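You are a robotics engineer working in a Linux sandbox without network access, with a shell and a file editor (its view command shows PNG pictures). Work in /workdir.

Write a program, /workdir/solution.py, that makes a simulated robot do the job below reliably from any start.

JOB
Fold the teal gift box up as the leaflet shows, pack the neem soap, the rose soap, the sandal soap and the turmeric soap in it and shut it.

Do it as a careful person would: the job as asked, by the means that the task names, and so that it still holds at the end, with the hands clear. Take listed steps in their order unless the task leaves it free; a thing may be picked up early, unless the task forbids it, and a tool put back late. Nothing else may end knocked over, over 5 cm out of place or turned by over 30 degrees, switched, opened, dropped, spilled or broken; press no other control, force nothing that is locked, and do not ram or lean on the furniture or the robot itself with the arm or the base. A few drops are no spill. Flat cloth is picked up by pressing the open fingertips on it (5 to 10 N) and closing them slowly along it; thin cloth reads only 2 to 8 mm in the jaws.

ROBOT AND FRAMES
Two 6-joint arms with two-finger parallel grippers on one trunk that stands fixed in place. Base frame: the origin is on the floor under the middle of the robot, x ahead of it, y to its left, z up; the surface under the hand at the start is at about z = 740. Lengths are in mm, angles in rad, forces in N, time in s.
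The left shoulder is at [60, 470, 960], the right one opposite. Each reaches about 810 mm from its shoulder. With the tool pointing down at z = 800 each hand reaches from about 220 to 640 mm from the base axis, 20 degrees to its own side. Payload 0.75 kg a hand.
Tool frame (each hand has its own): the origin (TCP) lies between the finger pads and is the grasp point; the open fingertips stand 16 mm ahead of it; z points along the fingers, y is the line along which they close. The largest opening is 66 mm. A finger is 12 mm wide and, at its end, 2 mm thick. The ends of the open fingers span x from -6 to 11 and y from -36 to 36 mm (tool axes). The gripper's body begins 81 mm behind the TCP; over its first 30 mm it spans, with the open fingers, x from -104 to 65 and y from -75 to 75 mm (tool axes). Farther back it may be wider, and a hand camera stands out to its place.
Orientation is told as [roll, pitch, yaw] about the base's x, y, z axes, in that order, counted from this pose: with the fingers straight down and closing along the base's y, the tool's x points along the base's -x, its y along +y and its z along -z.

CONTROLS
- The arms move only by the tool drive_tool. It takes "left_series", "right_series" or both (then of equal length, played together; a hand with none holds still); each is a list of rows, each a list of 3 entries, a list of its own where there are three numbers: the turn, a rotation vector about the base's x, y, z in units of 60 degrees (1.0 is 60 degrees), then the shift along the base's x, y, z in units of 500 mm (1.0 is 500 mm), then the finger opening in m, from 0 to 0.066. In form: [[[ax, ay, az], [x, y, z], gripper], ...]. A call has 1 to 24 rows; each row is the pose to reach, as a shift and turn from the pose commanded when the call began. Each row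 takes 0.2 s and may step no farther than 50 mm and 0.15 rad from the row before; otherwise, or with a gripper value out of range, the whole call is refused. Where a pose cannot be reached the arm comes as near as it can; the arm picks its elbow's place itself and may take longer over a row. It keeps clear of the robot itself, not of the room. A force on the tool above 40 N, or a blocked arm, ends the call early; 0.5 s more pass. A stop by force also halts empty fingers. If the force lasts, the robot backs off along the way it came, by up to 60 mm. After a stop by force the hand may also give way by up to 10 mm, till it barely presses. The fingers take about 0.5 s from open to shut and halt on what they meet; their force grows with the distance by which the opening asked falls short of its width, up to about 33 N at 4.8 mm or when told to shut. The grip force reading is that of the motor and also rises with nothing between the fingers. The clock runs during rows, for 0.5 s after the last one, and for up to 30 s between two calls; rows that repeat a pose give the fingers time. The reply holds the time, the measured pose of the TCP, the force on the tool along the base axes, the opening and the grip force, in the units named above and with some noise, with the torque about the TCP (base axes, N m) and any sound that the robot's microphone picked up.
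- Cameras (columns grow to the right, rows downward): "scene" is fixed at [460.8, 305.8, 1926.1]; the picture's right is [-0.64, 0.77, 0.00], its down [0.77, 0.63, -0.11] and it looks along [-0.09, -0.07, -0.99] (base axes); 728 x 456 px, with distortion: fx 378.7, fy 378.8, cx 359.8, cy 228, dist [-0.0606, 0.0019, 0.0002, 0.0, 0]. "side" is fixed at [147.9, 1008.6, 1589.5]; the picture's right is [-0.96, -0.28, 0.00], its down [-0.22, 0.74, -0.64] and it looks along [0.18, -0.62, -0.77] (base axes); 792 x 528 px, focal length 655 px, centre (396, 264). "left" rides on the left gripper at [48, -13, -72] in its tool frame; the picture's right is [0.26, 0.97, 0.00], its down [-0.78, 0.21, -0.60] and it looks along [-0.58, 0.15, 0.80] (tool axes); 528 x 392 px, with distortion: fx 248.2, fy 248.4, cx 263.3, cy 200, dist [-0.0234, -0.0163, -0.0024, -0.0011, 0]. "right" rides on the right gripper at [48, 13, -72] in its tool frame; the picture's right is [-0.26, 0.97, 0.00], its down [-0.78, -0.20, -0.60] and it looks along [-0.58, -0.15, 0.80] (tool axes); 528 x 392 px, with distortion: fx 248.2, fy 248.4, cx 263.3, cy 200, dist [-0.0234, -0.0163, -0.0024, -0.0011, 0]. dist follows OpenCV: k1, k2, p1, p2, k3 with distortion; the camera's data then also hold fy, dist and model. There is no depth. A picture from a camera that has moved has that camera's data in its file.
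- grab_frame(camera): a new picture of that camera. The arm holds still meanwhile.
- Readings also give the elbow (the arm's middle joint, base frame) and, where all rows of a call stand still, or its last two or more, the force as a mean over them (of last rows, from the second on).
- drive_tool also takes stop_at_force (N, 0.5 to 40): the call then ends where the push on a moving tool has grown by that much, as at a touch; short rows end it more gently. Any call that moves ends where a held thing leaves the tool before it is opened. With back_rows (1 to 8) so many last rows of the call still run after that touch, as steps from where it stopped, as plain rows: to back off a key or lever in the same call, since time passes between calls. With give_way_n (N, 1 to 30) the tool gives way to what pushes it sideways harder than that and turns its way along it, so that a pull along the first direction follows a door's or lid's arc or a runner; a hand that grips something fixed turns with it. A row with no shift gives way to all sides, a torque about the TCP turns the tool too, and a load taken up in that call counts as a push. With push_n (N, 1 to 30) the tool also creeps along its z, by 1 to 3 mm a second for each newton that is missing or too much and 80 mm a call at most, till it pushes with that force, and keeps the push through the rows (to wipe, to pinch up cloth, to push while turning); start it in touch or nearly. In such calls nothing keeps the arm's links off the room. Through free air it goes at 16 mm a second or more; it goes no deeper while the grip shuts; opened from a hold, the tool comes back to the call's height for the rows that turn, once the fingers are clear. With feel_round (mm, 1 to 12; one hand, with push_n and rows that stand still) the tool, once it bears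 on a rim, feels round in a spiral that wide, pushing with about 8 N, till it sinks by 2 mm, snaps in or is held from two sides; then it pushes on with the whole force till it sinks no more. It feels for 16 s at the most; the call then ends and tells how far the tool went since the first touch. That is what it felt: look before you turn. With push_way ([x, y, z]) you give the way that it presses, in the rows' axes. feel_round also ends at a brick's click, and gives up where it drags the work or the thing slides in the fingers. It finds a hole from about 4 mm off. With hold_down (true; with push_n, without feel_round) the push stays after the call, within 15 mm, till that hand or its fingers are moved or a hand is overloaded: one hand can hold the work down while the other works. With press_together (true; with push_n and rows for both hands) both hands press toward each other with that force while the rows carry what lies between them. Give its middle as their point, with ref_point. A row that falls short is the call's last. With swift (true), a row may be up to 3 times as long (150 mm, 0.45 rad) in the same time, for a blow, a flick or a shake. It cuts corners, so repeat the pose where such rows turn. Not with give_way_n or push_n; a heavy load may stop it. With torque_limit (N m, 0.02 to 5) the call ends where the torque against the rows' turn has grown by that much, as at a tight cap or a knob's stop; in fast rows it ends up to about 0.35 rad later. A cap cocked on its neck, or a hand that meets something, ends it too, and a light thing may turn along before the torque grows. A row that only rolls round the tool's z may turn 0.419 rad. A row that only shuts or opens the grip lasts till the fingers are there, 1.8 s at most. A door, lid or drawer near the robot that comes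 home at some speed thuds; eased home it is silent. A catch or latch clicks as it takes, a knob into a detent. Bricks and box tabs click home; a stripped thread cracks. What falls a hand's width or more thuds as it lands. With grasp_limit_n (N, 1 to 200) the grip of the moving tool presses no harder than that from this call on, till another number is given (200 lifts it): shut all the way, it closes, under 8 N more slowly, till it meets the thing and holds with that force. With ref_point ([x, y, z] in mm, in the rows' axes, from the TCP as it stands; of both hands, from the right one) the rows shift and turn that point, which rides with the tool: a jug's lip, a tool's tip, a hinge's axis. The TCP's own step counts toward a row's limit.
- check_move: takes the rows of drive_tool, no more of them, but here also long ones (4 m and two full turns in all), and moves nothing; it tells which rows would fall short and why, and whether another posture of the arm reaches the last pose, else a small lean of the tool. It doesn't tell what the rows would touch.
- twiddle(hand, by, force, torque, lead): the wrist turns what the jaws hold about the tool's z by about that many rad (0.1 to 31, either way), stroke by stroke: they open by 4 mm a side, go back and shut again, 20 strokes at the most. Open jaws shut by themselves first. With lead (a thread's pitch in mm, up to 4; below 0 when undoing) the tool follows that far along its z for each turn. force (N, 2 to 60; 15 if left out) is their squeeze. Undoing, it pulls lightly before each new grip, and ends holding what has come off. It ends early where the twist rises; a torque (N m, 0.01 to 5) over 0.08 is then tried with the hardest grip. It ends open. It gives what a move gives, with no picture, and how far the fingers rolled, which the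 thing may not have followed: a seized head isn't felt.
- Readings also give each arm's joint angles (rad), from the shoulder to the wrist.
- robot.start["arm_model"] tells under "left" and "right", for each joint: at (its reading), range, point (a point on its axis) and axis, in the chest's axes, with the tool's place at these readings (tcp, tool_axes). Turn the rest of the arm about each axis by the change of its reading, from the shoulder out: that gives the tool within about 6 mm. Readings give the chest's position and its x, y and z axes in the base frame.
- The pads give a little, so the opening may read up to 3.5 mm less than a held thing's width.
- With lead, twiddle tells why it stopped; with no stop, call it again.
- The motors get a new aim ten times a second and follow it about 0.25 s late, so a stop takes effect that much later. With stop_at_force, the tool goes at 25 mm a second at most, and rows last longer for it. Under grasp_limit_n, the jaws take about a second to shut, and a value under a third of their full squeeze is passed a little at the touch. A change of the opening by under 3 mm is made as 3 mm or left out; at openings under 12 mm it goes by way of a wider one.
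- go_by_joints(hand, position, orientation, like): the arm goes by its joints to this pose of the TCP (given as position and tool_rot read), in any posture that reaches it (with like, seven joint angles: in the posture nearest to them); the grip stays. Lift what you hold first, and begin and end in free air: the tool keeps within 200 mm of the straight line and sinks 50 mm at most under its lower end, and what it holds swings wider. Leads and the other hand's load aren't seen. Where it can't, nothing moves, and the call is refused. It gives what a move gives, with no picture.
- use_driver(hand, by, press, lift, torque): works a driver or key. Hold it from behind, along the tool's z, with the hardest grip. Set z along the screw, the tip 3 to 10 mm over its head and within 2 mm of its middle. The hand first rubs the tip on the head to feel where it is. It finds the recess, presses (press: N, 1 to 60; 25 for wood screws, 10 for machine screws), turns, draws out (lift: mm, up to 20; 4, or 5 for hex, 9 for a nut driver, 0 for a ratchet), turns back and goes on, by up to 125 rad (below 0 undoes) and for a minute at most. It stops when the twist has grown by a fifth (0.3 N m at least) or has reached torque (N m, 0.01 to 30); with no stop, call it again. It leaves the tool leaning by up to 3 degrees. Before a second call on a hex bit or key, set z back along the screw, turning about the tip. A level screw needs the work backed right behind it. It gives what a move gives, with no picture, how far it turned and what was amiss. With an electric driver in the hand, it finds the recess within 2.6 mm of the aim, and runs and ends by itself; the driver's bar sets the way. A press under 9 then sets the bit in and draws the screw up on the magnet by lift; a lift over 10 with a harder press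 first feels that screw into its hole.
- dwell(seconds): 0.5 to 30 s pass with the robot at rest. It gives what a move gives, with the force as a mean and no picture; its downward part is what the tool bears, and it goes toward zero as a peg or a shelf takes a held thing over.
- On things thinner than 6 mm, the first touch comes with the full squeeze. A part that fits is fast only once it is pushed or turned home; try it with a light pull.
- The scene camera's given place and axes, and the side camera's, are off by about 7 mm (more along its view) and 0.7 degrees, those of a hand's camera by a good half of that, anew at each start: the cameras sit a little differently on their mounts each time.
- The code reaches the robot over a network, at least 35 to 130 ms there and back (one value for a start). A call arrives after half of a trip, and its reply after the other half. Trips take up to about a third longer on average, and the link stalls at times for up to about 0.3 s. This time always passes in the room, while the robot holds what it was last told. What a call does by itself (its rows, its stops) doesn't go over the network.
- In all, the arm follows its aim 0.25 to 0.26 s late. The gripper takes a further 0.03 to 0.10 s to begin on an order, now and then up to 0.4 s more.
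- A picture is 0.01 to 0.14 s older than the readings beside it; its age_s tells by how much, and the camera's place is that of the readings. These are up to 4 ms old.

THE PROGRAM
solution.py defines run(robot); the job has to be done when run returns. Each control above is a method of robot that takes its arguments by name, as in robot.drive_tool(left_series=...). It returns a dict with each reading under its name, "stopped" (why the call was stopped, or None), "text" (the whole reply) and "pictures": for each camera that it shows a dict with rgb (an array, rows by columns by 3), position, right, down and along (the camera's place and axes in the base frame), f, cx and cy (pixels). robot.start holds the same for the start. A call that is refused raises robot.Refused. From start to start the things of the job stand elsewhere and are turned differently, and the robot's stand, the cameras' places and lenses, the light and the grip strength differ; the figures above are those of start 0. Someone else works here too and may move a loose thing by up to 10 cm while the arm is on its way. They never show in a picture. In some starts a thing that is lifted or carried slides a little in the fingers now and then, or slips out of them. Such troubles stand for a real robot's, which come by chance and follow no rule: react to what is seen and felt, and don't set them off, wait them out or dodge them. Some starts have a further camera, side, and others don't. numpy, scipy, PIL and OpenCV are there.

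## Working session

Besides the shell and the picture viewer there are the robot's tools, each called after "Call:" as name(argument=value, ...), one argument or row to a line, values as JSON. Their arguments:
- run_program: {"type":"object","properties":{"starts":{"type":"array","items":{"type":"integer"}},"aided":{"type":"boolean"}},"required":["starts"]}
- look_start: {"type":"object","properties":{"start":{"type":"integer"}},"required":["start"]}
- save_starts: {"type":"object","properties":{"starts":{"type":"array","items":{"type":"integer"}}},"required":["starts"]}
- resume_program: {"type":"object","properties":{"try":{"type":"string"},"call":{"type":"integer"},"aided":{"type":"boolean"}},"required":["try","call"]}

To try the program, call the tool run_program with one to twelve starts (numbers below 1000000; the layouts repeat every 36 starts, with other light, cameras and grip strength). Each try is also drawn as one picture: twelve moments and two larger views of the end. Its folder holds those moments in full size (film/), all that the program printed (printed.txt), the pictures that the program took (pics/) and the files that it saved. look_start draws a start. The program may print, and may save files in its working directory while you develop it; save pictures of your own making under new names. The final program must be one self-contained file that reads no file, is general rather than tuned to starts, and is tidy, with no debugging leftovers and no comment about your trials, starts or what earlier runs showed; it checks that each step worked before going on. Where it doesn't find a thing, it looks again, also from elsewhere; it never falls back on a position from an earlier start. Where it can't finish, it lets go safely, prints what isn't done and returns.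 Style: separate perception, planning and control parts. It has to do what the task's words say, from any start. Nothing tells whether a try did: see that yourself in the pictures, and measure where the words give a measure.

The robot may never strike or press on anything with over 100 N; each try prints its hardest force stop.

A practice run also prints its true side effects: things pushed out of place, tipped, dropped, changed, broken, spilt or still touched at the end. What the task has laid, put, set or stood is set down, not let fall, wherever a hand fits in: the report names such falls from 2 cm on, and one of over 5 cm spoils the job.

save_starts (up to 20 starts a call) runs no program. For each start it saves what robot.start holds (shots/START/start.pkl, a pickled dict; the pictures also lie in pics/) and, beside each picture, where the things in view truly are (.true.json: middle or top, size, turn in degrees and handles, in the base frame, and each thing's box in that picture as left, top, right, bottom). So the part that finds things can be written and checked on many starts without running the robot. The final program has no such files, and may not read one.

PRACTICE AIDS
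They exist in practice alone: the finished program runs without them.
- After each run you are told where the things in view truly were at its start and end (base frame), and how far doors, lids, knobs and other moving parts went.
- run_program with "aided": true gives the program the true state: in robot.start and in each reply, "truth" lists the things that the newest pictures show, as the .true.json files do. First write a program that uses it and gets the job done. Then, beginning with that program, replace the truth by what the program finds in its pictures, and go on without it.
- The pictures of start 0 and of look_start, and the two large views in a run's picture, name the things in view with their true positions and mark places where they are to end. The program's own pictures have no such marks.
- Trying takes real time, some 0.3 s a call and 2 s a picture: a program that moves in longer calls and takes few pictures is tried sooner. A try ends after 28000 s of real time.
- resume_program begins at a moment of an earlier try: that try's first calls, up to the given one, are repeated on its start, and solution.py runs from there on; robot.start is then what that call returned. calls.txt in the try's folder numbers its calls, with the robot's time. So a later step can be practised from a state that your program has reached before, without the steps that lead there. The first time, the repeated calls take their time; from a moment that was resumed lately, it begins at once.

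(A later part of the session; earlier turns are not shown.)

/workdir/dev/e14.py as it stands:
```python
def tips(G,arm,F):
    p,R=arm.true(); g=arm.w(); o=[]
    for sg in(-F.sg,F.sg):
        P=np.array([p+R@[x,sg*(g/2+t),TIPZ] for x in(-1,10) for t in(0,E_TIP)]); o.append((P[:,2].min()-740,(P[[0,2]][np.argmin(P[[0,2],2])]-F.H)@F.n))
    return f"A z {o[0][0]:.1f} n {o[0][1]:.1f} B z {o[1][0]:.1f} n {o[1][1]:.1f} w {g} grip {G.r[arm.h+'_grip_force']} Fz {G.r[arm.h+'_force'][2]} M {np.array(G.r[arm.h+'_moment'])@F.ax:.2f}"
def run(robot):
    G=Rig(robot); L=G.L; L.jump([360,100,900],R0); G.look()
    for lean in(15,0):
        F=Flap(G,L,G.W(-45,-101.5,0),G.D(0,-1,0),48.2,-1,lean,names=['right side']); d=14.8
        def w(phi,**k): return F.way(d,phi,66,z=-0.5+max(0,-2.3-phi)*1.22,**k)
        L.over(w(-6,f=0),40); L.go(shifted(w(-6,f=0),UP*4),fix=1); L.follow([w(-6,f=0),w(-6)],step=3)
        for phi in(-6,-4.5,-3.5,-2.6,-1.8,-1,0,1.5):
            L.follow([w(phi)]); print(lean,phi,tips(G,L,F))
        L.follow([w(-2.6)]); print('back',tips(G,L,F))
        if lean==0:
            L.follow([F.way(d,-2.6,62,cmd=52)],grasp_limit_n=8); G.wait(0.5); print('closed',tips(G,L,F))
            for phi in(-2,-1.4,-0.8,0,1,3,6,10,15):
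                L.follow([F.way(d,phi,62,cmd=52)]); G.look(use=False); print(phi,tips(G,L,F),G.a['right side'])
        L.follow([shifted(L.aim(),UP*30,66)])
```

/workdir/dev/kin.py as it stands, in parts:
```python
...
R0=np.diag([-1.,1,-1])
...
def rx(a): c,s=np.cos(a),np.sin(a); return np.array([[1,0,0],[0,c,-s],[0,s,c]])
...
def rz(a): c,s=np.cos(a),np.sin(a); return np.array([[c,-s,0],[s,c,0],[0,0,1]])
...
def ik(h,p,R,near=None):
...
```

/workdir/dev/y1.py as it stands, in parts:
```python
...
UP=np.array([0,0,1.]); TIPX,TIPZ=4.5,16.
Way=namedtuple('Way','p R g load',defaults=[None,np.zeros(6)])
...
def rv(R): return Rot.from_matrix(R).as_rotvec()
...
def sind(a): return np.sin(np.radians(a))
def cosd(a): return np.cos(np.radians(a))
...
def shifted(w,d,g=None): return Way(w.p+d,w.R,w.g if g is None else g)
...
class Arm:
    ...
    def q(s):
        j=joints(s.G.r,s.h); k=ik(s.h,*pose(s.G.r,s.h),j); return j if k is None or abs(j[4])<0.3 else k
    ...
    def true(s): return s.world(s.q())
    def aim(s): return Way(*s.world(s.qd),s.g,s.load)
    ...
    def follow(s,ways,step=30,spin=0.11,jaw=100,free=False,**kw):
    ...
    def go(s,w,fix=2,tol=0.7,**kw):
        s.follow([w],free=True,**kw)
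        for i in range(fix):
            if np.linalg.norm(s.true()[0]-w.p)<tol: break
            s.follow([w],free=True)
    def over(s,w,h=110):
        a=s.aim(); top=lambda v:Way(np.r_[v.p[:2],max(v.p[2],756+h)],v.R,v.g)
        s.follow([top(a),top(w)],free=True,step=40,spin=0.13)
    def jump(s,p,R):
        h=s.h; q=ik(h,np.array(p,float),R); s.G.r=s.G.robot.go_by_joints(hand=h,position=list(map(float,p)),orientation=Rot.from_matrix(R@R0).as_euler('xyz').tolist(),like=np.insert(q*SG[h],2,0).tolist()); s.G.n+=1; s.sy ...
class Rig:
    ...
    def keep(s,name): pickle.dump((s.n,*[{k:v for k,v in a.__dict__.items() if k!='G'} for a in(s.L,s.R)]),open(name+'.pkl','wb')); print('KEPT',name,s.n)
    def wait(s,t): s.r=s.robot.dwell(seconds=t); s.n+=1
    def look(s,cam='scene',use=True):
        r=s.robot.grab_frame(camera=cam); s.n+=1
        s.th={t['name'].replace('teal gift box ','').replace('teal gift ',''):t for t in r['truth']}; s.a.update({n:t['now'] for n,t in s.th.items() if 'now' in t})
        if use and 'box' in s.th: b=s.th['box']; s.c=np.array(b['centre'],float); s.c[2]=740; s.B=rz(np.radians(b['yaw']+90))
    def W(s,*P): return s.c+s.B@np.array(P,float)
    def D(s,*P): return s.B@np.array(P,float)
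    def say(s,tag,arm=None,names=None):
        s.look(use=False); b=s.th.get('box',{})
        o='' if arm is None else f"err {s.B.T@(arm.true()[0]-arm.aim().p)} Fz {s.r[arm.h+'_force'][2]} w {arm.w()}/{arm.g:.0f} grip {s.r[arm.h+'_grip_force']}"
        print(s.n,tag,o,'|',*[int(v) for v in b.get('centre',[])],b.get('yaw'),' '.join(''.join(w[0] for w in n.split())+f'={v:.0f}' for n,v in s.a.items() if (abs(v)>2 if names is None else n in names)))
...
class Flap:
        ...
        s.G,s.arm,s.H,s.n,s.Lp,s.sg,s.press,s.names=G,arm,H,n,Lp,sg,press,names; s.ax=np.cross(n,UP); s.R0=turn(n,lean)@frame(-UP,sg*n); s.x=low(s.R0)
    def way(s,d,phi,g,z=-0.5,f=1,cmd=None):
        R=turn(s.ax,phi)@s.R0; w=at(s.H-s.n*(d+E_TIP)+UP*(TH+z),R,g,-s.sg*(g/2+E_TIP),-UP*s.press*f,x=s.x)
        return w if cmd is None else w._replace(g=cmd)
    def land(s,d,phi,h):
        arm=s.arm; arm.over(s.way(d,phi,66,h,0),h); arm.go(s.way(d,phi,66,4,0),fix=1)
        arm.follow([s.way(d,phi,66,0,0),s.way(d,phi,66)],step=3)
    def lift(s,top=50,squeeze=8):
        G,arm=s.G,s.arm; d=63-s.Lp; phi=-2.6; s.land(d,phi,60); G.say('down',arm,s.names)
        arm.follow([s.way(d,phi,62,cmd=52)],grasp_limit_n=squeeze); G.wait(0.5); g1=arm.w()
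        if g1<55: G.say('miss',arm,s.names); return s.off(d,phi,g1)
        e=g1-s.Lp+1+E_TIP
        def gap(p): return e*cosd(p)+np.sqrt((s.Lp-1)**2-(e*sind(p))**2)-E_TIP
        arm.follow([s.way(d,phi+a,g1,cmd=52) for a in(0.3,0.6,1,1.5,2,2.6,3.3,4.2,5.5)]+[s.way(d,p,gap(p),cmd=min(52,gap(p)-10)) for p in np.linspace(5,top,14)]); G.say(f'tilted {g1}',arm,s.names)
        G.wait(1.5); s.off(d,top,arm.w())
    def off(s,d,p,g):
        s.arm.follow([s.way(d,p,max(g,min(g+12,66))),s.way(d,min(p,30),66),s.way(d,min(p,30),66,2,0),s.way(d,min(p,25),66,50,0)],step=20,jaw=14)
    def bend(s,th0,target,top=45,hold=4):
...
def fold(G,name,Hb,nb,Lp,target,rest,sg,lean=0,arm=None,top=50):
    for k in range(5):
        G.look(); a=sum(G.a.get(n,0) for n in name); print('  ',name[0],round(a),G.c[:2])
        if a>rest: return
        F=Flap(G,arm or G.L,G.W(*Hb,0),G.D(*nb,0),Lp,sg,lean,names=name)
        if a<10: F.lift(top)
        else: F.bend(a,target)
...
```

Call:
resume_program(
  try="020_start9",
  call=45,
  aided=true,
)

```text
start 9: the program ran to its end; ended at 105 s after 50 calls; force stops 0; side effects: none; picture: runs/021_start9/film.png
truly, at the start (base frame, mm): teal gift box middle [342.0, 49.0, 741.0], turned -95.0 degrees; neem soap middle [480.0, -239.0, 754.0], turned -100.0 degrees; teal gift box inside top [344.0, 49.0, 743.0], turned -95.0 degrees; rose soap middle [399.0, -220.0, 754.0], turned -105.0 degrees; sandal soap middle [457.0, -340.0, 754.0], turned -107.0 degrees; turmeric soap middle [375.0, -321.0, 754.0], turned -101.0 degrees; teal gift box back wall middle [433.0, 41.0, 741.0], turned to 0.0 degrees (shut 90.0, open 0.0); guest soap tray middle [428.0, -280.0, 747.0], turned 167.0 degrees; teal gift box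 right side middle [331.0, -76.0, 741.0], turned to 0.0 degrees (shut 90.0, open 0.0); teal gift box front wall middle [252.0, 56.0, 741.0], turned to -0.0 degrees (shut 90.0, open 0.0); teal gift box right back ear middle [421.0, -84.0, 741.0], turned to 0.0 degrees (shut 90.0, open 0.0); teal gift box wall top middle [224.0, 59.0, 741.0], turned to -0.0 degrees (shut 90.0, open 0.0); teal gift box right front ear middle [239.0, -68.0, 741.0], turned to -0.0 degrees (shut 90.0, open 0.0); teal gift box left side middle [353.0, 174.0, 741.0], turned to -0.0 degrees (shut 90.0, open 0.0); teal gift box inner wall middle [198.0, 61.0, 741.0], turned to 0.0 degrees (shut 90.0, open 0.0); teal gift box lid middle [518.0, 34.0, 741.0], turned to 0.0 degrees (shut 90.0, open 0.0)
truly, at the end (base frame, mm): teal gift box middle [399.0, 129.0, 742.0], turned -90.0 degrees; neem soap middle [480.0, -239.0, 754.0], turned -100.0 degrees; teal gift box inside top [401.0, 129.0, 743.0], turned -90.0 degrees; rose soap middle [399.0, -220.0, 754.0], turned -105.0 degrees; sandal soap middle [457.0, -340.0, 754.0], turned -107.0 degrees; turmeric soap middle [375.0, -321.0, 754.0], turned -101.0 degrees; teal gift box right side middle [399.0, 3.0, 742.0], turned to 0.0 degrees (shut 90.0, open 0.0); teal gift box right front ear middle [307.0, 3.0, 742.0], turned to 0.1 degrees (shut 90.0, open 0.0); teal gift box right back ear middle [489.0, 3.0, 742.0], turned to 0.2 degrees (shut 90.0, open 0.0); teal gift box front wall middle [309.0, 129.0, 742.0], turned to 0.0 degrees (shut 90.0, open 0.0); teal gift box wall top middle [281.0, 129.0, 742.0], turned to -0.0 degrees (shut 90.0, open 0.0); teal gift box inner wall middle [254.0, 129.0, 742.0], turned to -0.0 degrees (shut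 90.0, open 0.0); teal gift box back wall middle [490.0, 129.0, 742.0], turned to -0.0 degrees (shut 90.0, open 0.0); teal gift box right lid wing middle [578.0, 14.0, 742.0], turned to 0.0 degrees (shut 90.0, open 0.0); teal gift box left side middle [400.0, 239.0, 764.0], turned to 68.4 degrees (shut 90.0, open 0.0); teal gift box left front ear middle [307.0, 240.0, 764.0], turned to -1.2 degrees (shut 90.0, open 0.0)
truly, parts that move: teal gift box back wall turns from 90 (shut) to 0 (open) degrees: 0 at the start, 0 to 0.1 on the way, -0 at the end; teal gift box right side turns from 90 (shut) to 0 (open) degrees: 0 at the start, 0 to 15.7 on the way, 0 at the end; teal gift box front wall turns from 90 (shut) to 0 (open) degrees: -0 at the start, -0.1 to 0.1 on the way, 0 at the end; teal gift box right back ear turns from 90 (shut) to 0 (open) degrees: 0 at the start, 0 to 0.2 on the way, 0.2 at the end; teal gift box wall top turns from 90 (shut) to 0 (open) degrees: -0 at the start, -0 to -0 on the way, -0 at the end; teal gift box right front ear turns from 90 (shut) to 0 (open) degrees: -0 at the start, -0 to 0.1 on the way, 0.1 at the end; teal gift box left side turns from 90 (shut) to 0 (open) degrees: -0 at the start, -0 to 125.7 on the way, 68.4 at the end; teal gift box inner wall turns from 90 (shut) to 0 (open) degrees: 0 at the start, 0 to 0 on the way, -0 at the end
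15 -6 A z 3.7 n -14.2 B z -2.2 n 49.7 w 64.2 grip 0.0 Fz 24.2 M 0.33
15 -4.5 A z 2.0 n -14.5 B z -2.1 n 50.0 w 64.6 grip 0.0 Fz 12.8 M 0.18
15 -3.5 A z 1.4 n -14.6 B z -1.7 n 51.4 w 66.1 grip 1.1 Fz 14.1 M -0.91
15 -2.6 A z 1.5 n -14.9 B z -0.9 n 51.2 w 66.1 grip 1.3 Fz 13.2 M -1.01
15 -1.8 A z 1.5 n -14.8 B z -0.1 n 51.3 w 66.1 grip 1.2 Fz 14.5 M -1.04
15 -1 A z 1.6 n -14.7 B z 0.9 n 51.3 w 66.1 grip 1.4 Fz 15.5 M -1.06
15 0 A z 1.4 n -14.7 B z 2.0 n 51.4 w 66.1 grip 0.8 Fz 14.6 M -0.98
15 1.5 A z 1.4 n -14.4 B z 3.7 n 51.3 w 65.7 grip 1.0 Fz 14.3 M -0.92
back A z 1.6 n -15.0 B z -0.6 n 51.1 w 66.1 grip 1.0 Fz 23.1 M -0.35
0 -6 A z 5.0 n -13.0 B z -1.7 n 51.3 w 64.6 grip 0.1 Fz 20.8 M 0.56
0 -4.5 A z 3.1 n -12.9 B z -1.9 n 51.1 w 64.2 grip 0.0 Fz 12.6 M 0.09
0 -3.5 A z 2.1 n -13.2 B z -1.8 n 51.3 w 64.6 grip 0.0 Fz 12.6 M 0.11
0 -2.6 A z 1.8 n -13.3 B z -1.2 n 52.8 w 66.1 grip 1.2 Fz 13.7 M -0.92
0 -1.8 A z 1.8 n -13.1 B z -0.5 n 52.6 w 65.7 grip 1.1 Fz 12.9 M -0.94
0 -1 A z 1.8 n -12.8 B z 0.6 n 52.9 w 65.7 grip 1.3 Fz 13.1 M -0.90
0 0 A z 1.7 n -13.0 B z 1.6 n 52.7 w 65.7 grip 0.1 Fz 11.4 M -0.82
0 1.5 A z 1.7 n -13.0 B z 3.5 n 52.4 w 65.4 grip 0.1 Fz 11.8 M -0.82
back A z 1.6 n -13.2 B z -0.9 n 52.5 w 65.7 grip 0.2 Fz 20.2 M -0.25
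closed A z 1.5 n -12.3 B z -1.1 n 48.1 w 60.4 grip 7.6 Fz 9.6 M -0.39
-2 A z 1.5 n -12.3 B z -0.4 n 48.1 w 60.4 grip 7.8 Fz 11.8 M -0.87 1.3
-1.4 A z 1.6 n -12.2 B z -0.1 n 48.2 w 60.4 grip 8.5 Fz 11.9 M -0.85 1.6
-0.8 A z 1.8 n -12.2 B z 1.2 n 48.2 w 60.4 grip 7.6 Fz 11.4 M -0.83 2.8
0 A z 1.9 n -12.2 B z 2.0 n 48.2 w 60.4 grip 8.3 Fz 12.3 M -0.89 3.6
1 A z 1.8 n -12.4 B z 2.7 n 48.0 w 60.4 grip 7.7 Fz 13.2 M -0.92 4.5
3 A z 1.6 n -12.3 B z 4.7 n 47.6 w 60.0 grip 7.7 Fz 12.8 M -0.86 7.3
6 A z 1.7 n -12.3 B z 7.9 n 47.4 w 60.0 grip 6.8 Fz 11.2 M -0.82 10.9
10 A z 1.6 n -12.2 B z 12.2 n 46.6 w 59.7 grip 5.4 Fz 10.9 M -0.78 15.7
15 A z 1.6 n -11.6 B z 14.9 n 37.7 w 50.9 grip 0.0 Fz 11.4 M -0.33 0.0
```

```bash
cd /workdir/dev; python3 - <<'E'
s=open('e14.py').read()
s=s[:s.index('def run')]+'''def run(robot):
    G=Rig(robot); L=G.L; L.jump([360,100,900],R0); G.look()
    F=Flap(G,L,G.W(-45,-101.5,0),G.D(0,-1,0),48.2,-1,0,press=20,names=['right side']); d=14.8
    L.over(F.way(d,-3,66,f=0),40); L.go(F.way(d,-3,66,3,0),fix=1); L.follow([F.way(d,-3,66,f=0),F.way(d,-3,66)],step=3); print(tips(G,L,F))
    L.follow([F.way(d,-3,62,cmd=30)],grasp_limit_n=13); G.wait(0.5); print('closed',tips(G,L,F))
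    for phi in(-1,3,8,12,16,20,24,28,32,36,40,45,50):
        L.follow([F.way(d,phi,L.w(),cmd=30)],spin=0.03); G.look(use=False); print(phi,tips(G,L,F),G.a['right side'],round(L.q()[4],2))
'''
open('e14.py','w').write(s)
E
cat kin.py y1.py e14.py > ../solution.py; python3 mock.py 9 0 400 122 2>&1 | tail -2
```

```text
50 A z -32.0 n -34.6 B z -8.9 n -13.6 w 30.0 grip 0.0 Fz -0.5 M 0.04 0.0 0.58
mock ok 18 calls 20 s
```

Call:
resume_program(
  try="020_start9",
  call=45,
  aided=true,
)

```text
start 9: the program ran to its end; ended at 93 s after 34 calls; force stops 0; side effects: gift box is still touched; picture: runs/022_start9/film.png
truly, at the start (base frame, mm): teal gift box middle [342.0, 49.0, 741.0], turned -95.0 degrees; neem soap middle [480.0, -239.0, 754.0], turned -100.0 degrees; teal gift box inside top [344.0, 49.0, 743.0], turned -95.0 degrees; rose soap middle [399.0, -220.0, 754.0], turned -105.0 degrees; sandal soap middle [457.0, -340.0, 754.0], turned -107.0 degrees; turmeric soap middle [375.0, -321.0, 754.0], turned -101.0 degrees; teal gift box back wall middle [433.0, 41.0, 741.0], turned to 0.0 degrees (shut 90.0, open 0.0); guest soap tray middle [428.0, -280.0, 747.0], turned 167.0 degrees; teal gift box right side middle [331.0, -76.0, 741.0], turned to 0.0 degrees (shut 90.0, open 0.0); teal gift box front wall middle [252.0, 56.0, 741.0], turned to -0.0 degrees (shut 90.0, open 0.0); teal gift box right back ear middle [421.0, -84.0, 741.0], turned to 0.0 degrees (shut 90.0, open 0.0); teal gift box wall top middle [224.0, 59.0, 741.0], turned to -0.0 degrees (shut 90.0, open 0.0); teal gift box right front ear middle [239.0, -68.0, 741.0], turned to -0.0 degrees (shut 90.0, open 0.0); teal gift box left side middle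 [353.0, 174.0, 741.0], turned to -0.0 degrees (shut 90.0, open 0.0); teal gift box inner wall middle [198.0, 61.0, 741.0], turned to 0.0 degrees (shut 90.0, open 0.0); teal gift box lid middle [518.0, 34.0, 741.0], turned to 0.0 degrees (shut 90.0, open 0.0)
truly, at the end (base frame, mm): teal gift box middle [401.0, 127.0, 742.0], turned -89.0 degrees; neem soap middle [480.0, -239.0, 754.0], turned -100.0 degrees; teal gift box inside top [402.0, 127.0, 743.0], turned -89.0 degrees; rose soap middle [399.0, -220.0, 754.0], turned -105.0 degrees; sandal soap middle [457.0, -340.0, 754.0], turned -107.0 degrees; turmeric soap middle [375.0, -321.0, 754.0], turned -101.0 degrees; teal gift box right side middle [403.0, 2.0, 744.0], turned to 5.8 degrees (shut 90.0, open 0.0); teal gift box right front ear middle [310.0, 0.0, 744.0], turned to 0.1 degrees (shut 90.0, open 0.0); teal gift box front wall middle [310.0, 126.0, 742.0], turned to 0.0 degrees (shut 90.0, open 0.0); teal gift box wall top middle [283.0, 125.0, 742.0], turned to -0.0 degrees (shut 90.0, open 0.0); teal gift box inner wall middle [256.0, 125.0, 742.0], turned to -0.0 degrees (shut 90.0, open 0.0); teal gift box right back ear middle [493.0, 3.0, 744.0], turned to 0.2 degrees (shut 90.0, open 0.0); teal gift box back wall middle [491.0, 129.0, 742.0], turned to -0.0 degrees (shut 90.0, open 0.0); teal gift box left side middle [399.0, 238.0, 764.0], turned to 68.4 degrees (shut 90.0, open 0.0); teal gift box left front ear middle [307.0, 237.0, 764.0], turned to -1.2 degrees (shut 90.0, open 0.0); teal gift box right lid wing middle [582.0, 15.0, 742.0], turned to 0.0 degrees (shut 90.0, open 0.0)
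truly, parts that move: teal gift box back wall turns from 90 (shut) to 0 (open) degrees: 0 at the start, 0 to 0 on the way, -0 at the end; teal gift box right side turns from 90 (shut) to 0 (open) degrees: 0 at the start, 0 to 19.7 on the way, 5.8 at the end; teal gift box front wall turns from 90 (shut) to 0 (open) degrees: -0 at the start, -0 to 0.1 on the way, 0 at the end; teal gift box right back ear turns from 90 (shut) to 0 (open) degrees: 0 at the start, 0 to 0.2 on the way, 0.2 at the end; teal gift box wall top turns from 90 (shut) to 0 (open) degrees: -0 at the start, -0 to -0 on the way, -0 at the end; teal gift box right front ear turns from 90 (shut) to 0 (open) degrees: -0 at the start, -0 to 0.1 on the way, 0.1 at the end; teal gift box left side turns from 90 (shut) to 0 (open) degrees: -0 at the start, -0 to 68.5 on the way, 68.4 at the end; teal gift box inner wall turns from 90 (shut) to 0 (open) degrees: 0 at the start, 0 to 0 on the way, -0 at the end
A z 1.6 n -14.7 B z -1.4 n 51.4 w 66.1 grip 1.5 Fz 29.9 M -1.50
closed A z 1.8 n -13.6 B z -0.8 n 48.3 w 61.9 grip 12.8 Fz 15.0 M -0.98
-1 A z 1.8 n -13.5 B z 1.2 n 48.1 w 61.6 grip 12.4 Fz 15.2 M -0.92 3.0 1.18
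3 A z 1.7 n -13.5 B z 5.3 n 48.0 w 61.6 grip 11.4 Fz 14.7 M -0.98 8.1 1.07
8 A z 1.5 n -13.6 B z 10.6 n 46.9 w 61.2 grip 13.2 Fz 15.1 M -0.90 14.6 0.94
12 A z 1.7 n -13.2 B z 14.9 n 45.9 w 60.4 grip 11.8 Fz 15.3 M -0.84 19.7 0.85
16 A z 1.4 n -10.7 B z 14.6 n 34.0 w 46.4 grip 0.1 Fz 15.5 M -0.56 5.8 0.76
20 A z 1.6 n -7.5 B z 12.0 n 19.7 w 28.9 grip 0.1 Fz 10.8 M -0.32 5.8 0.66
24 A z 1.6 n -14.5 B z 14.1 n 11.5 w 28.5 grip 0.0 Fz 11.2 M -0.25 5.8 0.57
28 A z 1.5 n -15.1 B z 15.7 n 9.8 w 28.1 grip 0.0 Fz 10.5 M -0.15 5.8 0.52
32 A z 1.4 n -15.1 B z 17.6 n 8.8 w 28.1 grip 0.1 Fz 12.1 M -0.12 5.8 0.47
36 A z 1.3 n -15.0 B z 19.0 n 7.8 w 28.1 grip 0.0 Fz 13.9 M -0.04 5.8 0.46
40 A z 1.5 n -15.5 B z 20.8 n 6.3 w 28.1 grip 0.0 Fz 17.5 M -0.15 5.8 0.47
45 A z 1.4 n -15.6 B z 22.4 n 4.2 w 27.7 grip 0.0 Fz 24.1 M -0.23 5.8 0.52
50 A z 1.1 n -15.9 B z 23.8 n 1.9 w 27.4 grip 0.1 Fz 27.6 M -0.23 5.8 0.59
```

```bash
cd /workdir/dev; python3 - <<'E'
s=open('e14.py').read()
s=s[:s.index('def run')]+'''def run(robot):
    G=Rig(robot); L=G.L; L.jump([360,100,900],R0); G.look()
    F=Flap(G,L,G.W(-45,-101.5,0),G.D(0,-1,0),48.2,-1,0,press=20,names=['right side']); d=14.8
    L.over(F.way(d,-3,66,f=0),40); L.go(F.way(d,-3,66,3,0),fix=1); L.follow([F.way(d,-3,66,f=0),F.way(d,-3,66)],step=3)
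    L.follow([F.way(d,-3,62,cmd=30)],grasp_limit_n=13); G.wait(0.5); G.look('left',use=False)
    for phi in(-1,3,8,10,12,13,14,15,16,18,21,25):
        L.follow([F.way(d,phi,L.w(),cmd=30)],spin=0.03); G.look('left',use=False); G.look(use=False)
        if phi>7: print(phi,tips(G,L,F),G.a['right side'],np.degrees(G.B.T@rv(L.true()[1]@L.aim().R.T)),G.B.T@(L.true()[0]-L.aim().p),G.B.T@G.r['left_force'])
        if L.w()<50: break
'''
open('e14.py','w').write(s)
E
cat kin.py y1.py e14.py > ../solution.py; python3 mock.py 9 0 400 122 2>&1 | tail -1
```

```text
mock ok 6 calls 7 s
```

Call:
resume_program(
  try="020_start9",
  call=45,
  aided=true,
)

```text
start 9: the program ran to its end; ended at 85 s after 33 calls; force stops 0; side effects: gift box is still touched; picture: runs/023_start9/film.png
truly, at the start (base frame, mm): teal gift box middle [342.0, 49.0, 741.0], turned -95.0 degrees; neem soap middle [480.0, -239.0, 754.0], turned -100.0 degrees; teal gift box inside top [344.0, 49.0, 743.0], turned -95.0 degrees; rose soap middle [399.0, -220.0, 754.0], turned -105.0 degrees; sandal soap middle [457.0, -340.0, 754.0], turned -107.0 degrees; turmeric soap middle [375.0, -321.0, 754.0], turned -101.0 degrees; teal gift box back wall middle [433.0, 41.0, 741.0], turned to 0.0 degrees (shut 90.0, open 0.0); guest soap tray middle [428.0, -280.0, 747.0], turned 167.0 degrees; teal gift box right side middle [331.0, -76.0, 741.0], turned to 0.0 degrees (shut 90.0, open 0.0); teal gift box front wall middle [252.0, 56.0, 741.0], turned to -0.0 degrees (shut 90.0, open 0.0); teal gift box right back ear middle [421.0, -84.0, 741.0], turned to 0.0 degrees (shut 90.0, open 0.0); teal gift box wall top middle [224.0, 59.0, 741.0], turned to -0.0 degrees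 (shut 90.0, open 0.0); teal gift box right front ear middle [239.0, -68.0, 741.0], turned to -0.0 degrees (shut 90.0, open 0.0); teal gift box left side middle [353.0, 174.0, 741.0], turned to -0.0 degrees (shut 90.0, open 0.0); teal gift box inner wall middle [198.0, 61.0, 741.0], turned to 0.0 degrees (shut 90.0, open 0.0); teal gift box lid middle [518.0, 34.0, 741.0], turned to 0.0 degrees (shut 90.0, open 0.0)
truly, at the end (base frame, mm): teal gift box middle [402.0, 122.0, 742.0], turned -89.0 degrees; neem soap middle [480.0, -239.0, 754.0], turned -100.0 degrees; teal gift box inside top [403.0, 122.0, 743.0], turned -89.0 degrees; rose soap middle [399.0, -220.0, 754.0], turned -105.0 degrees; sandal soap middle [457.0, -340.0, 754.0], turned -107.0 degrees; turmeric soap middle [375.0, -321.0, 754.0], turned -101.0 degrees; teal gift box right side middle [404.0, -4.0, 744.0], turned to 4.8 degrees (shut 90.0, open 0.0); teal gift box right front ear middle [312.0, -5.0, 744.0], turned to 0.1 degrees (shut 90.0, open 0.0); teal gift box front wall middle [311.0, 120.0, 742.0], turned to 0.1 degrees (shut 90.0, open 0.0); teal gift box wall top middle [284.0, 120.0, 742.0], turned to -0.0 degrees (shut 90.0, open 0.0); teal gift box right back ear middle [494.0, -2.0, 744.0], turned to 0.2 degrees (shut 90.0, open 0.0); teal gift box inner wall middle [257.0, 119.0, 742.0], turned to -0.0 degrees (shut 90.0, open 0.0); teal gift box back wall middle [493.0, 124.0, 742.0], turned to 0.0 degrees (shut 90.0, open 0.0); teal gift box left side middle [400.0, 232.0, 764.0], turned to 68.4 degrees (shut 90.0, open 0.0); teal gift box left front ear middle [307.0, 231.0, 764.0], turned to -1.2 degrees (shut 90.0, open 0.0); teal gift box right lid wing middle [583.0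, 11.0, 742.0], turned to 0.0 degrees (shut 90.0, open 0.0)
truly, parts that move: teal gift box back wall turns from 90 (shut) to 0 (open) degrees: 0 at the start, 0 to 0 on the way, 0 at the end; teal gift box right side turns from 90 (shut) to 0 (open) degrees: 0 at the start, 0 to 21.9 on the way, 4.8 at the end; teal gift box front wall turns from 90 (shut) to 0 (open) degrees: -0 at the start, -0 to 0.1 on the way, 0.1 at the end; teal gift box right back ear turns from 90 (shut) to 0 (open) degrees: 0 at the start, 0 to 0.2 on the way, 0.2 at the end; teal gift box wall top turns from 90 (shut) to 0 (open) degrees: -0 at the start, -0 to -0 on the way, -0 at the end; teal gift box right front ear turns from 90 (shut) to 0 (open) degrees: -0 at the start, -0 to 0.1 on the way, 0.1 at the end; teal gift box left side turns from 90 (shut) to 0 (open) degrees: -0 at the start, -0 to 68.5 on the way, 68.4 at the end; teal gift box inner wall turns from 90 (shut) to 0 (open) degrees: 0 at the start, 0 to 0 on the way, -0 at the end
8 A z 1.6 n -13.0 B z 11.0 n 46.7 w 60.4 grip 12.0 Fz 13.7 M -0.82 14.8 [-0.6 -0.  -0. ] [-1.4 -1.4 -0.4] [  8.8 -18.1  13.7]
10 A z 1.7 n -12.6 B z 12.5 n 46.5 w 60.0 grip 11.7 Fz 15.3 M -0.89 16.7 [ 0.  -0.2 -0. ] [-1.3 -2.1 -0.6] [  8.1 -15.4  15.3]
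12 A z 1.6 n -12.7 B z 14.8 n 46.0 w 60.0 grip 11.0 Fz 15.7 M -0.85 19.4 [-0.2 -0.1 -0.1] [-1.5 -2.1 -0.6] [  7.3 -15.6  15.7]
13 A z 1.6 n -12.7 B z 15.7 n 45.5 w 59.7 grip 10.7 Fz 14.4 M -0.81 20.7 [-0.2 -0.  -0.1] [-1.4 -2.  -0.7] [  7.2 -16.   14.4]
14 A z 1.4 n -12.9 B z 16.6 n 45.0 w 59.7 grip 10.8 Fz 13.0 M -0.75 21.9 [-0.2 -0.3 -0.2] [-1.7 -2.  -0.8] [  8.  -17.1  13. ]
15 A z 1.8 n -9.8 B z 12.6 n 30.3 w 41.4 grip 0.0 Fz 14.9 M -0.63 4.8 [ 0.8  0.1 -0.5] [-1.3  3.5 -3.2] [  4.9 -10.1  14.9]
```

```bash
cd /workdir; ls runs/023_start9/pics/*left.png; python3 - <<'E'
import cv2,glob,numpy as np
f=sorted(glob.glob('/workdir/runs/023_start9/pics/*left.png'))[-9:]
f=[f[0],f[3],f[5],f[7]]
ims=[cv2.resize(cv2.imread(x)[100:300,90:450],None,fx=1.6,fy=1.6,interpolation=cv2.INTER_CUBIC) for x in f]
ims=[(255*(i/255.)**0.65).astype(np.uint8) for i in ims]
cv2.imwrite('/workdir/pics/t.png',np.vstack([np.hstack(ims[:2]),np.hstack(ims[2:])]))
E
```

```text
runs/023_start9/pics/068_left.png
runs/023_start9/pics/070_left.png
runs/023_start9/pics/073_left.png
runs/023_start9/pics/076_left.png
runs/023_start9/pics/079_left.png
runs/023_start9/pics/082_left.png
runs/023_start9/pics/085_left.png
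runs/023_start9/pics/088_left.png
runs/023_start9/pics/091_left.png
```

View /workdir/pics/t.png

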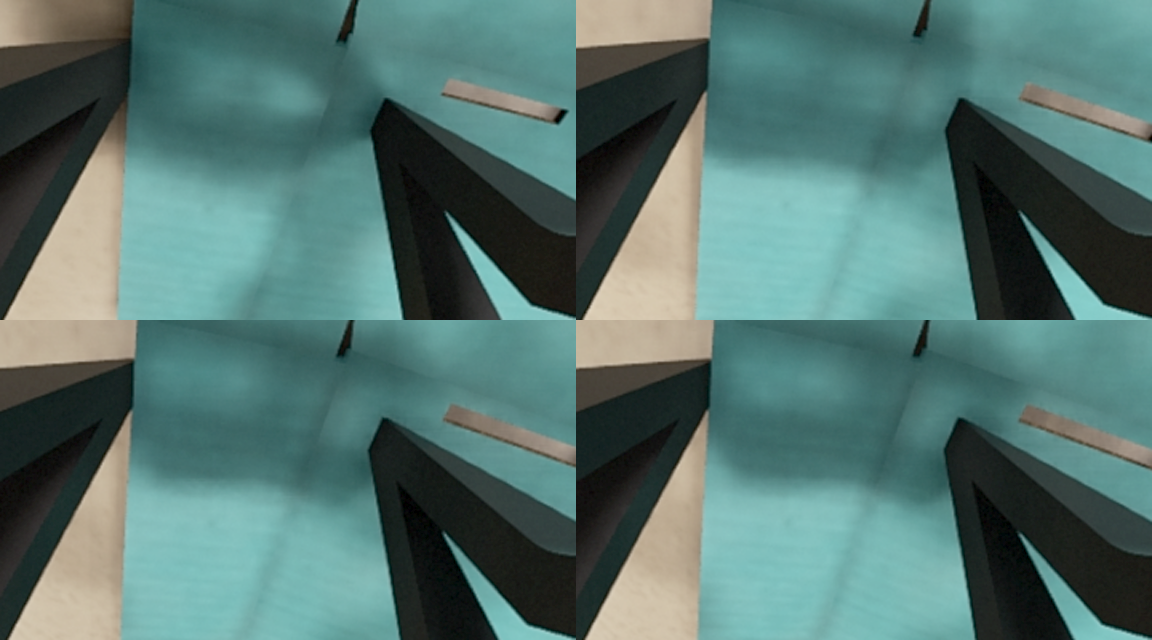

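```bash
cd /workdir/dev; python3 - <<'E'
s=open('e14.py').read()
s=s[:s.index('def run')]+'''def run(robot):
    G=Rig(robot); L=G.L; G.look()
    F=Flap(G,L,G.W(-45,-101.5,0),G.D(0,-1,0),48.2,1,0,press=20,names=['right side']); d=14.8
    L.jump([360,100,900],F.R0)
    L.over(F.way(d,-5,66,f=0),40); L.go(F.way(d,-5,66,6,0),fix=1); L.follow([F.way(d,-5,66,3,f=0),F.way(d,-5,66,2.5)],step=3); print(tips(G,L,F))
    L.follow([F.way(d,-3,66)]); print(tips(G,L,F))
    L.follow([F.way(d,-3,62,cmd=30)],grasp_limit_n=13); G.wait(0.5); G.look('left',use=False); print('closed',tips(G,L,F))
    for phi in(-1,3,8,12,14,16,18,21,25,32,40,48):
        L.follow([F.way(d,phi,L.w(),cmd=30)],spin=0.03); G.look(use=False)
        if phi>7: print(phi,tips(G,L,F),G.a['right side'])
        if L.w()<45: break
'''
open('e14.py','w').write(s)
E
cat kin.py y1.py e14.py > ../solution.py; python3 mock.py 9 0 400 122 2>&1 | tail -1; python3 -c "
from kin import *
for a in (0,180):
  for p in (0,20,48):
    R=rx(np.radians(-p))@rz(np.radians(a))@R0; print(a,p,ik('left',np.array([355,0,760.]),R).round(2))"
```

```text
mock ok 7 calls 7 s
0 0 [-1.01  0.97  1.02  0.    1.15 -1.01]
0 20 [-0.94  0.8   1.41 -0.33  0.68 -0.71]
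0 48 [-0.83  0.78  1.71 -1.62  0.53  0.61]
180 0 [-1.01  0.97  1.02  0.    1.15  2.13]
180 20 [-0.94  0.8   1.41 -0.33  0.68  2.44]
180 48 [-0.83  0.78  1.71 -1.62  0.53 -2.53]
```

```bash
cd /workdir/dev; sed -i 's/25,32,40,48)/25,30)/' e14.py; cat kin.py y1.py e14.py > ../solution.py; python3 mock.py 9 0 400 122 2>&1 | tail -1
```

```text
mock ok 7 calls 7 s
```

Call:
resume_program(
  try="020_start9",
  call=45,
  aided=true,
)

```text
start 9: the program ran to its end; ended at 84 s after 18 calls; force stops 0; side effects: gift box is still touched; picture: runs/024_start9/film.png
truly, at the start (base frame, mm): teal gift box middle [342.0, 49.0, 741.0], turned -95.0 degrees; neem soap middle [480.0, -239.0, 754.0], turned -100.0 degrees; teal gift box inside top [344.0, 49.0, 743.0], turned -95.0 degrees; rose soap middle [399.0, -220.0, 754.0], turned -105.0 degrees; sandal soap middle [457.0, -340.0, 754.0], turned -107.0 degrees; turmeric soap middle [375.0, -321.0, 754.0], turned -101.0 degrees; teal gift box back wall middle [433.0, 41.0, 741.0], turned to 0.0 degrees (shut 90.0, open 0.0); guest soap tray middle [428.0, -280.0, 747.0], turned 167.0 degrees; teal gift box right side middle [331.0, -76.0, 741.0], turned to 0.0 degrees (shut 90.0, open 0.0); teal gift box front wall middle [252.0, 56.0, 741.0], turned to -0.0 degrees (shut 90.0, open 0.0); teal gift box right back ear middle [421.0, -84.0, 741.0], turned to 0.0 degrees (shut 90.0, open 0.0); teal gift box wall top middle [224.0, 59.0, 741.0], turned to -0.0 degrees (shut 90.0, open 0.0); teal gift box right front ear middle [239.0, -68.0, 741.0], turned to -0.0 degrees (shut 90.0, open 0.0); teal gift box left side middle [353.0, 174.0, 741.0], turned to -0.0 degrees (shut 90.0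, open 0.0); teal gift box inner wall middle [198.0, 61.0, 741.0], turned to 0.0 degrees (shut 90.0, open 0.0); teal gift box lid middle [518.0, 34.0, 741.0], turned to 0.0 degrees (shut 90.0, open 0.0)
truly, at the end (base frame, mm): teal gift box middle [401.0, 122.0, 742.0], turned -89.0 degrees; neem soap middle [480.0, -239.0, 754.0], turned -100.0 degrees; teal gift box inside top [402.0, 122.0, 743.0], turned -89.0 degrees; rose soap middle [399.0, -220.0, 754.0], turned -105.0 degrees; sandal soap middle [457.0, -340.0, 754.0], turned -107.0 degrees; turmeric soap middle [375.0, -321.0, 754.0], turned -101.0 degrees; teal gift box right front ear middle [310.0, -5.0, 743.0], turned to 0.1 degrees (shut 90.0, open 0.0); teal gift box right side middle [403.0, -4.0, 743.0], turned to 3.1 degrees (shut 90.0, open 0.0); teal gift box front wall middle [310.0, 120.0, 742.0], turned to 0.1 degrees (shut 90.0, open 0.0); teal gift box wall top middle [282.0, 120.0, 742.0], turned to -0.0 degrees (shut 90.0, open 0.0); teal gift box right back ear middle [493.0, -2.0, 743.0], turned to 0.2 degrees (shut 90.0, open 0.0); teal gift box inner wall middle [256.0, 119.0, 742.0], turned to -0.0 degrees (shut 90.0, open 0.0); teal gift box back wall middle [491.0, 123.0, 742.0], turned to 0.0 degrees (shut 90.0, open 0.0); teal gift box left front ear middle [306.0, 231.0, 764.0], turned to -1.2 degrees (shut 90.0, open 0.0); teal gift box left side middle [399.0, 232.0, 764.0], turned to 68.4 degrees (shut 90.0, open 0.0); teal gift box right lid wing middle [582.0, 10.0, 742.0], turned to 0.0 degrees (shut 90.0, open 0.0)
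truly, parts that move: teal gift box back wall turns from 90 (shut) to 0 (open) degrees: 0 at the start, 0 to 0 on the way, 0 at the end; teal gift box right side turns from 90 (shut) to 0 (open) degrees: 0 at the start, 0 to 14.6 on the way, 3.1 at the end; teal gift box front wall turns from 90 (shut) to 0 (open) degrees: -0 at the start, -0 to 0.1 on the way, 0.1 at the end; teal gift box right back ear turns from 90 (shut) to 0 (open) degrees: 0 at the start, 0 to 0.2 on the way, 0.2 at the end; teal gift box wall top turns from 90 (shut) to 0 (open) degrees: -0 at the start, -0 to -0 on the way, -0 at the end; teal gift box right front ear turns from 90 (shut) to 0 (open) degrees: -0 at the start, -0 to 0.1 on the way, 0.1 at the end; teal gift box left side turns from 90 (shut) to 0 (open) degrees: -0 at the start, -0 to 68.5 on the way, 68.4 at the end; teal gift box inner wall turns from 90 (shut) to 0 (open) degrees: 0 at the start, 0 to 0 on the way, -0 at the end
A z 3.2 n -13.1 B z -1.8 n 51.4 w 64.6 grip 0.1 Fz 25.3 M 0.89
A z 1.7 n -12.7 B z -1.7 n 51.4 w 64.2 grip 0.0 Fz 15.4 M -0.01
closed A z 1.6 n -12.0 B z -0.9 n 49.1 w 61.2 grip 10.8 Fz 15.6 M -0.90
8 A z 1.8 n -11.9 B z 10.6 n 47.9 w 60.4 grip 11.3 Fz 14.8 M -0.91 14.6
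12 A z 1.6 n -9.0 B z 11.2 n 34.6 w 44.5 grip 0.9 Fz 17.1 M -0.26 3.1
```

```bash
cd /workdir/dev; python3 - <<'E'
s=open('e14.py').read()
s=s[:s.index('def run')]+'''def test(G,L,name,H,n,Lp,sg,phi0=-3,S=13,d=14.8,press=20):
    G.look(); F=Flap(G,L,G.W(*H,0),G.D(*n,0),Lp,sg,0,press=press,names=[name]); g0=min(66,Lp+d+3)
    L.over(F.way(d,-5,g0,f=0),40); L.go(F.way(d,-5,g0,6,0),fix=1); L.follow([F.way(d,-5,g0,3,f=0),F.way(d,-5,g0,2.5)],step=3); print(name,tips(G,L,F))
    L.follow([F.way(d,phi0,g0)]); print(tips(G,L,F))
    L.follow([F.way(d,phi0,g0-4,cmd=20)],grasp_limit_n=S); G.wait(0.5); print('closed',tips(G,L,F)); w0=L.w()
    for phi in(-1,3,8,12,16,21,28,36,45):
        L.follow([F.way(d,phi,L.w(),cmd=20)],spin=0.03); G.look(use=False)
        if phi>7: print(phi,tips(G,L,F),G.a[name])
        if G.a[name]<phi: break
    L.follow([shifted(L.aim(),UP*3,66),shifted(L.aim(),UP*80,66)])
def run(robot):
    G=Rig(robot); G.L.jump([330,330,950],R0); G.R.jump([330,-300,950],R0)
    test(G,G.L,'left side',(0,101.5),(0,1),48.2,1); G.L.jump([330,330,950],R0)
    test(G,G.R,'right side',(-20,-101.5),(0,-1),48.2,-1)
'''
open('e14.py','w').write(s)
E
cat kin.py y1.py e14.py > ../solution.py; python3 mock.py 9 0 2>&1 | tail -1
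```

```text
mock ok 18 calls 22 s
```

Call:
run_program(
  starts=[9],
  aided=true,
)

```text
start 9: the program ran to its end; ended at 50 s after 53 calls; force stops 0; side effects: none; picture: runs/025_start9/film.png
truly, at the start (base frame, mm): teal gift box middle [342.0, 49.0, 741.0], turned -95.0 degrees; neem soap middle [480.0, -239.0, 754.0], turned -100.0 degrees; teal gift box inside top [344.0, 49.0, 743.0], turned -95.0 degrees; rose soap middle [399.0, -220.0, 754.0], turned -105.0 degrees; sandal soap middle [457.0, -340.0, 754.0], turned -107.0 degrees; turmeric soap middle [375.0, -321.0, 754.0], turned -101.0 degrees; teal gift box back wall middle [433.0, 41.0, 741.0], turned to 0.0 degrees (shut 90.0, open 0.0); guest soap tray middle [428.0, -280.0, 747.0], turned 167.0 degrees; teal gift box right side middle [331.0, -76.0, 741.0], turned to 0.0 degrees (shut 90.0, open 0.0); teal gift box front wall middle [252.0, 56.0, 741.0], turned to -0.0 degrees (shut 90.0, open 0.0); teal gift box right back ear middle [421.0, -84.0, 741.0], turned to 0.0 degrees (shut 90.0, open 0.0); teal gift box wall top middle [224.0, 59.0, 741.0], turned to -0.0 degrees (shut 90.0, open 0.0); teal gift box right front ear middle [239.0, -68.0, 741.0], turned to -0.0 degrees (shut 90.0, open 0.0); teal gift box left side middle [353.0, 174.0, 741.0], turned to -0.0 degrees (shut 90.0, open 0.0); teal gift box inner wall middle [198.0, 61.0, 741.0], turned to 0.0 degrees (shut 90.0, open 0.0); teal gift box lid middle [518.0, 34.0, 741.0], turned to 0.0 degrees (shut 90.0, open 0.0)
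truly, at the end (base frame, mm): teal gift box middle [348.0, 36.0, 742.0], turned -93.0 degrees; neem soap middle [480.0, -239.0, 754.0], turned -100.0 degrees; teal gift box inside top [350.0, 36.0, 743.0], turned -93.0 degrees; rose soap middle [399.0, -220.0, 754.0], turned -105.0 degrees; sandal soap middle [457.0, -340.0, 754.0], turned -107.0 degrees; turmeric soap middle [375.0, -321.0, 754.0], turned -101.0 degrees; teal gift box right side middle [342.0, -89.0, 747.0], turned to 12.1 degrees (shut 90.0, open 0.0); teal gift box right front ear middle [250.0, -84.0, 747.0], turned to 0.0 degrees (shut 90.0, open 0.0); teal gift box right back ear middle [432.0, -94.0, 747.0], turned to 0.1 degrees (shut 90.0, open 0.0); teal gift box front wall middle [258.0, 40.0, 742.0], turned to 0.0 degrees (shut 90.0, open 0.0); teal gift box wall top middle [230.0, 42.0, 742.0], turned to -0.0 degrees (shut 90.0, open 0.0); teal gift box back wall middle [439.0, 31.0, 742.0], turned to 0.0 degrees (shut 90.0, open 0.0); teal gift box inner wall middle [203.0, 43.0, 742.0], turned to -0.0 degrees (shut 90.0, open 0.0); teal gift box right lid wing middle [521.0, -88.0, 742.0], turned to 0.0 degrees (shut 90.0, open 0.0); guest soap tray middle [428.0, -280.0, 747.0], turned 167.0 degrees; teal gift box lid middle [524.0, 27.0, 742.0], turned to -0.0 degrees (shut 90.0, open 0.0)
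truly, parts that move: teal gift box back wall turns from 90 (shut) to 0 (open) degrees: 0 at the start, 0 to 0 on the way, 0 at the end; teal gift box right side turns from 90 (shut) to 0 (open) degrees: 0 at the start, 0 to 30.5 on the way, 12.1 at the end; teal gift box front wall turns from 90 (shut) to 0 (open) degrees: -0 at the start, -0 to 0.1 on the way, 0 at the end; teal gift box right back ear turns from 90 (shut) to 0 (open) degrees: 0 at the start, 0 to 0.1 on the way, 0.1 at the end; teal gift box wall top turns from 90 (shut) to 0 (open) degrees: -0 at the start, -0 to -0 on the way, -0 at the end; teal gift box right front ear turns from 90 (shut) to 0 (open) degrees: -0 at the start, -0 to -0 on the way, 0 at the end; teal gift box left side turns from 90 (shut) to 0 (open) degrees: -0 at the start, -0 to 37.6 on the way, 13.7 at the end; teal gift box inner wall turns from 90 (shut) to 0 (open) degrees: 0 at the start, 0 to 0 on the way, -0 at the end
left side A z 5.2 n -13.3 B z -0.2 n 51.9 w 65.4 grip 0.0 Fz 30.1 M 1.08
A z 3.0 n -13.7 B z 0.1 n 51.6 w 65.4 grip 0.0 Fz 25.4 M 0.43
closed A z 2.6 n -11.2 B z -0.0 n 47.6 w 58.9 grip 10.1 Fz 25.6 M -0.42
8 A z 2.4 n -11.4 B z 11.1 n 46.1 w 58.1 grip 11.3 Fz 24.3 M -1.04 13.4
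12 A z 2.1 n -11.2 B z 15.0 n 45.3 w 57.8 grip 12.1 Fz 22.1 M -1.01 18.3
16 A z 2.4 n -11.3 B z 19.0 n 43.9 w 57.4 grip 11.8 Fz 23.1 M -0.93 23.1
21 A z 2.4 n -11.3 B z 23.6 n 41.5 w 56.6 grip 11.8 Fz 24.4 M -0.84 29.1
28 A z 2.0 n -5.5 B z 27.2 n 38.6 w 50.2 grip 9.2 Fz 24.8 M -0.57 34.3
36 A z 2.2 n -8.1 B z 29.8 n 27.9 w 44.5 grip 12.6 Fz 24.8 M -0.61 37.6
45 A z 1.6 n -7.4 B z 16.5 n 6.3 w 19.0 grip 0.0 Fz 15.0 M -0.36 13.7
right side A z 4.9 n -13.8 B z -0.6 n 51.0 w 65.0 grip 0.1 Fz 23.2 M 0.41
A z 2.8 n -13.6 B z -0.5 n 51.0 w 64.6 grip 0.2 Fz 21.0 M 0.12
closed A z 2.7 n -12.4 B z 0.0 n 49.5 w 61.9 grip 12.0 Fz 22.2 M -0.91
8 A z 2.5 n -12.5 B z 11.9 n 48.0 w 61.2 grip 11.8 Fz 23.2 M -1.06 14.8
12 A z 2.4 n -12.8 B z 15.9 n 46.6 w 60.8 grip 10.7 Fz 24.0 M -0.97 20.0
16 A z 2.3 n -12.6 B z 20.1 n 45.3 w 60.4 grip 11.7 Fz 23.5 M -0.86 25.2
21 A z 2.2 n -9.2 B z 24.2 n 43.0 w 56.2 grip 12.8 Fz 24.9 M -0.61 30.3
28 A z 1.9 n -7.5 B z 26.3 n 35.2 w 48.6 grip 0.0 Fz 20.6 M -0.13 12.1
```

```bash
cd /workdir/dev; python3 - <<'E'
s=open('y1.py').read()
s=s.replace("def way(s,d,phi,g,z=-0.5,f=1,cmd=None):","def way(s,d,phi,g,z=-0.5,f=1,cmd=None,push=0):").replace("-UP*s.press*f,x=s.x)","-UP*s.press*f-s.n*push,x=s.x)")
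a=s.index("    def lift(s"); b=s.index("    def off(s")
s=s[:a]+'''    def lift(s,top=48,squeeze=11,push=7):
        G,arm=s.G,s.arm; d=min(63-s.Lp,17); g0=d+s.Lp+3; phi=-3.2; s.land(d,phi,60,g0)
        arm.follow([s.way(d,phi,g0-4,cmd=20,push=push/2)],grasp_limit_n=squeeze); G.wait(0.5); g1=arm.w(); print('    closed',tips(G,arm,s))
        if g1<g0-11: return s.off(d,phi,g1)
        e=g1-s.Lp+1+E_TIP
        def gap(p): return e*cosd(p)+np.sqrt((s.Lp-1)**2-(e*sind(p))**2)-E_TIP
        arm.follow([s.way(d,phi+a,g1,cmd=20,push=push) for a in(0.5,1,2,3.5,5.5)]+[s.way(d,p,gap(p),cmd=20,push=push) for p in np.linspace(5,top,17)]); G.say('tilted '+tips(G,arm,s),None,s.names)
        G.wait(1.5); s.off(d,top,arm.w())
'''+s[b:]
s=s.replace("""    def land(s,d,phi,h):
        arm=s.arm; arm.over(s.way(d,phi,66,h,0),h); arm.go(s.way(d,phi,66,4,0),fix=1)
        arm.follow([s.way(d,phi,66,0,0),s.way(d,phi,66)],step=3)""","""    def land(s,d,phi,h,g=66):
        arm=s.arm; arm.over(s.way(d,phi,g,h,0),h); arm.go(s.way(d,phi,g,4,0),fix=1)
        arm.follow([s.way(d,phi,g,0,0),s.way(d,phi,g)],step=3)""")
s=s.replace("        s.arm.follow([s.way(d,p,max(g,min(g+12,66)))","        s.arm.g=g; s.arm.follow([s.way(d,p,max(g,min(g+12,66)))")
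t=open('e14.py').read(); s+=t[:t.index('def test')]
open('y1.py','w').write(s)
E
cat > e15.py <<'E'
def run(robot):
    G=Rig(robot); G.L.jump([360,100,900],R0)
    fold(G,['right side'],(-45,-101.5),(0,-1),48.2,128,68,-1,top=48)
    G.L.over(Way(np.array([330,330,900.]),R0,66)); G.say('end'); G.keep('sides')
E
cat kin.py y1.py e15.py > ../solution.py; python3 mock.py 9 0 400 122 2>&1 | tail -2; python3 mock.py 9 40 400 122 2>&1 | tail -2
```

```text
KEPT sides 43
mock ok 31 calls 42 s
KEPT sides 48
mock ok 31 calls 80 s
```

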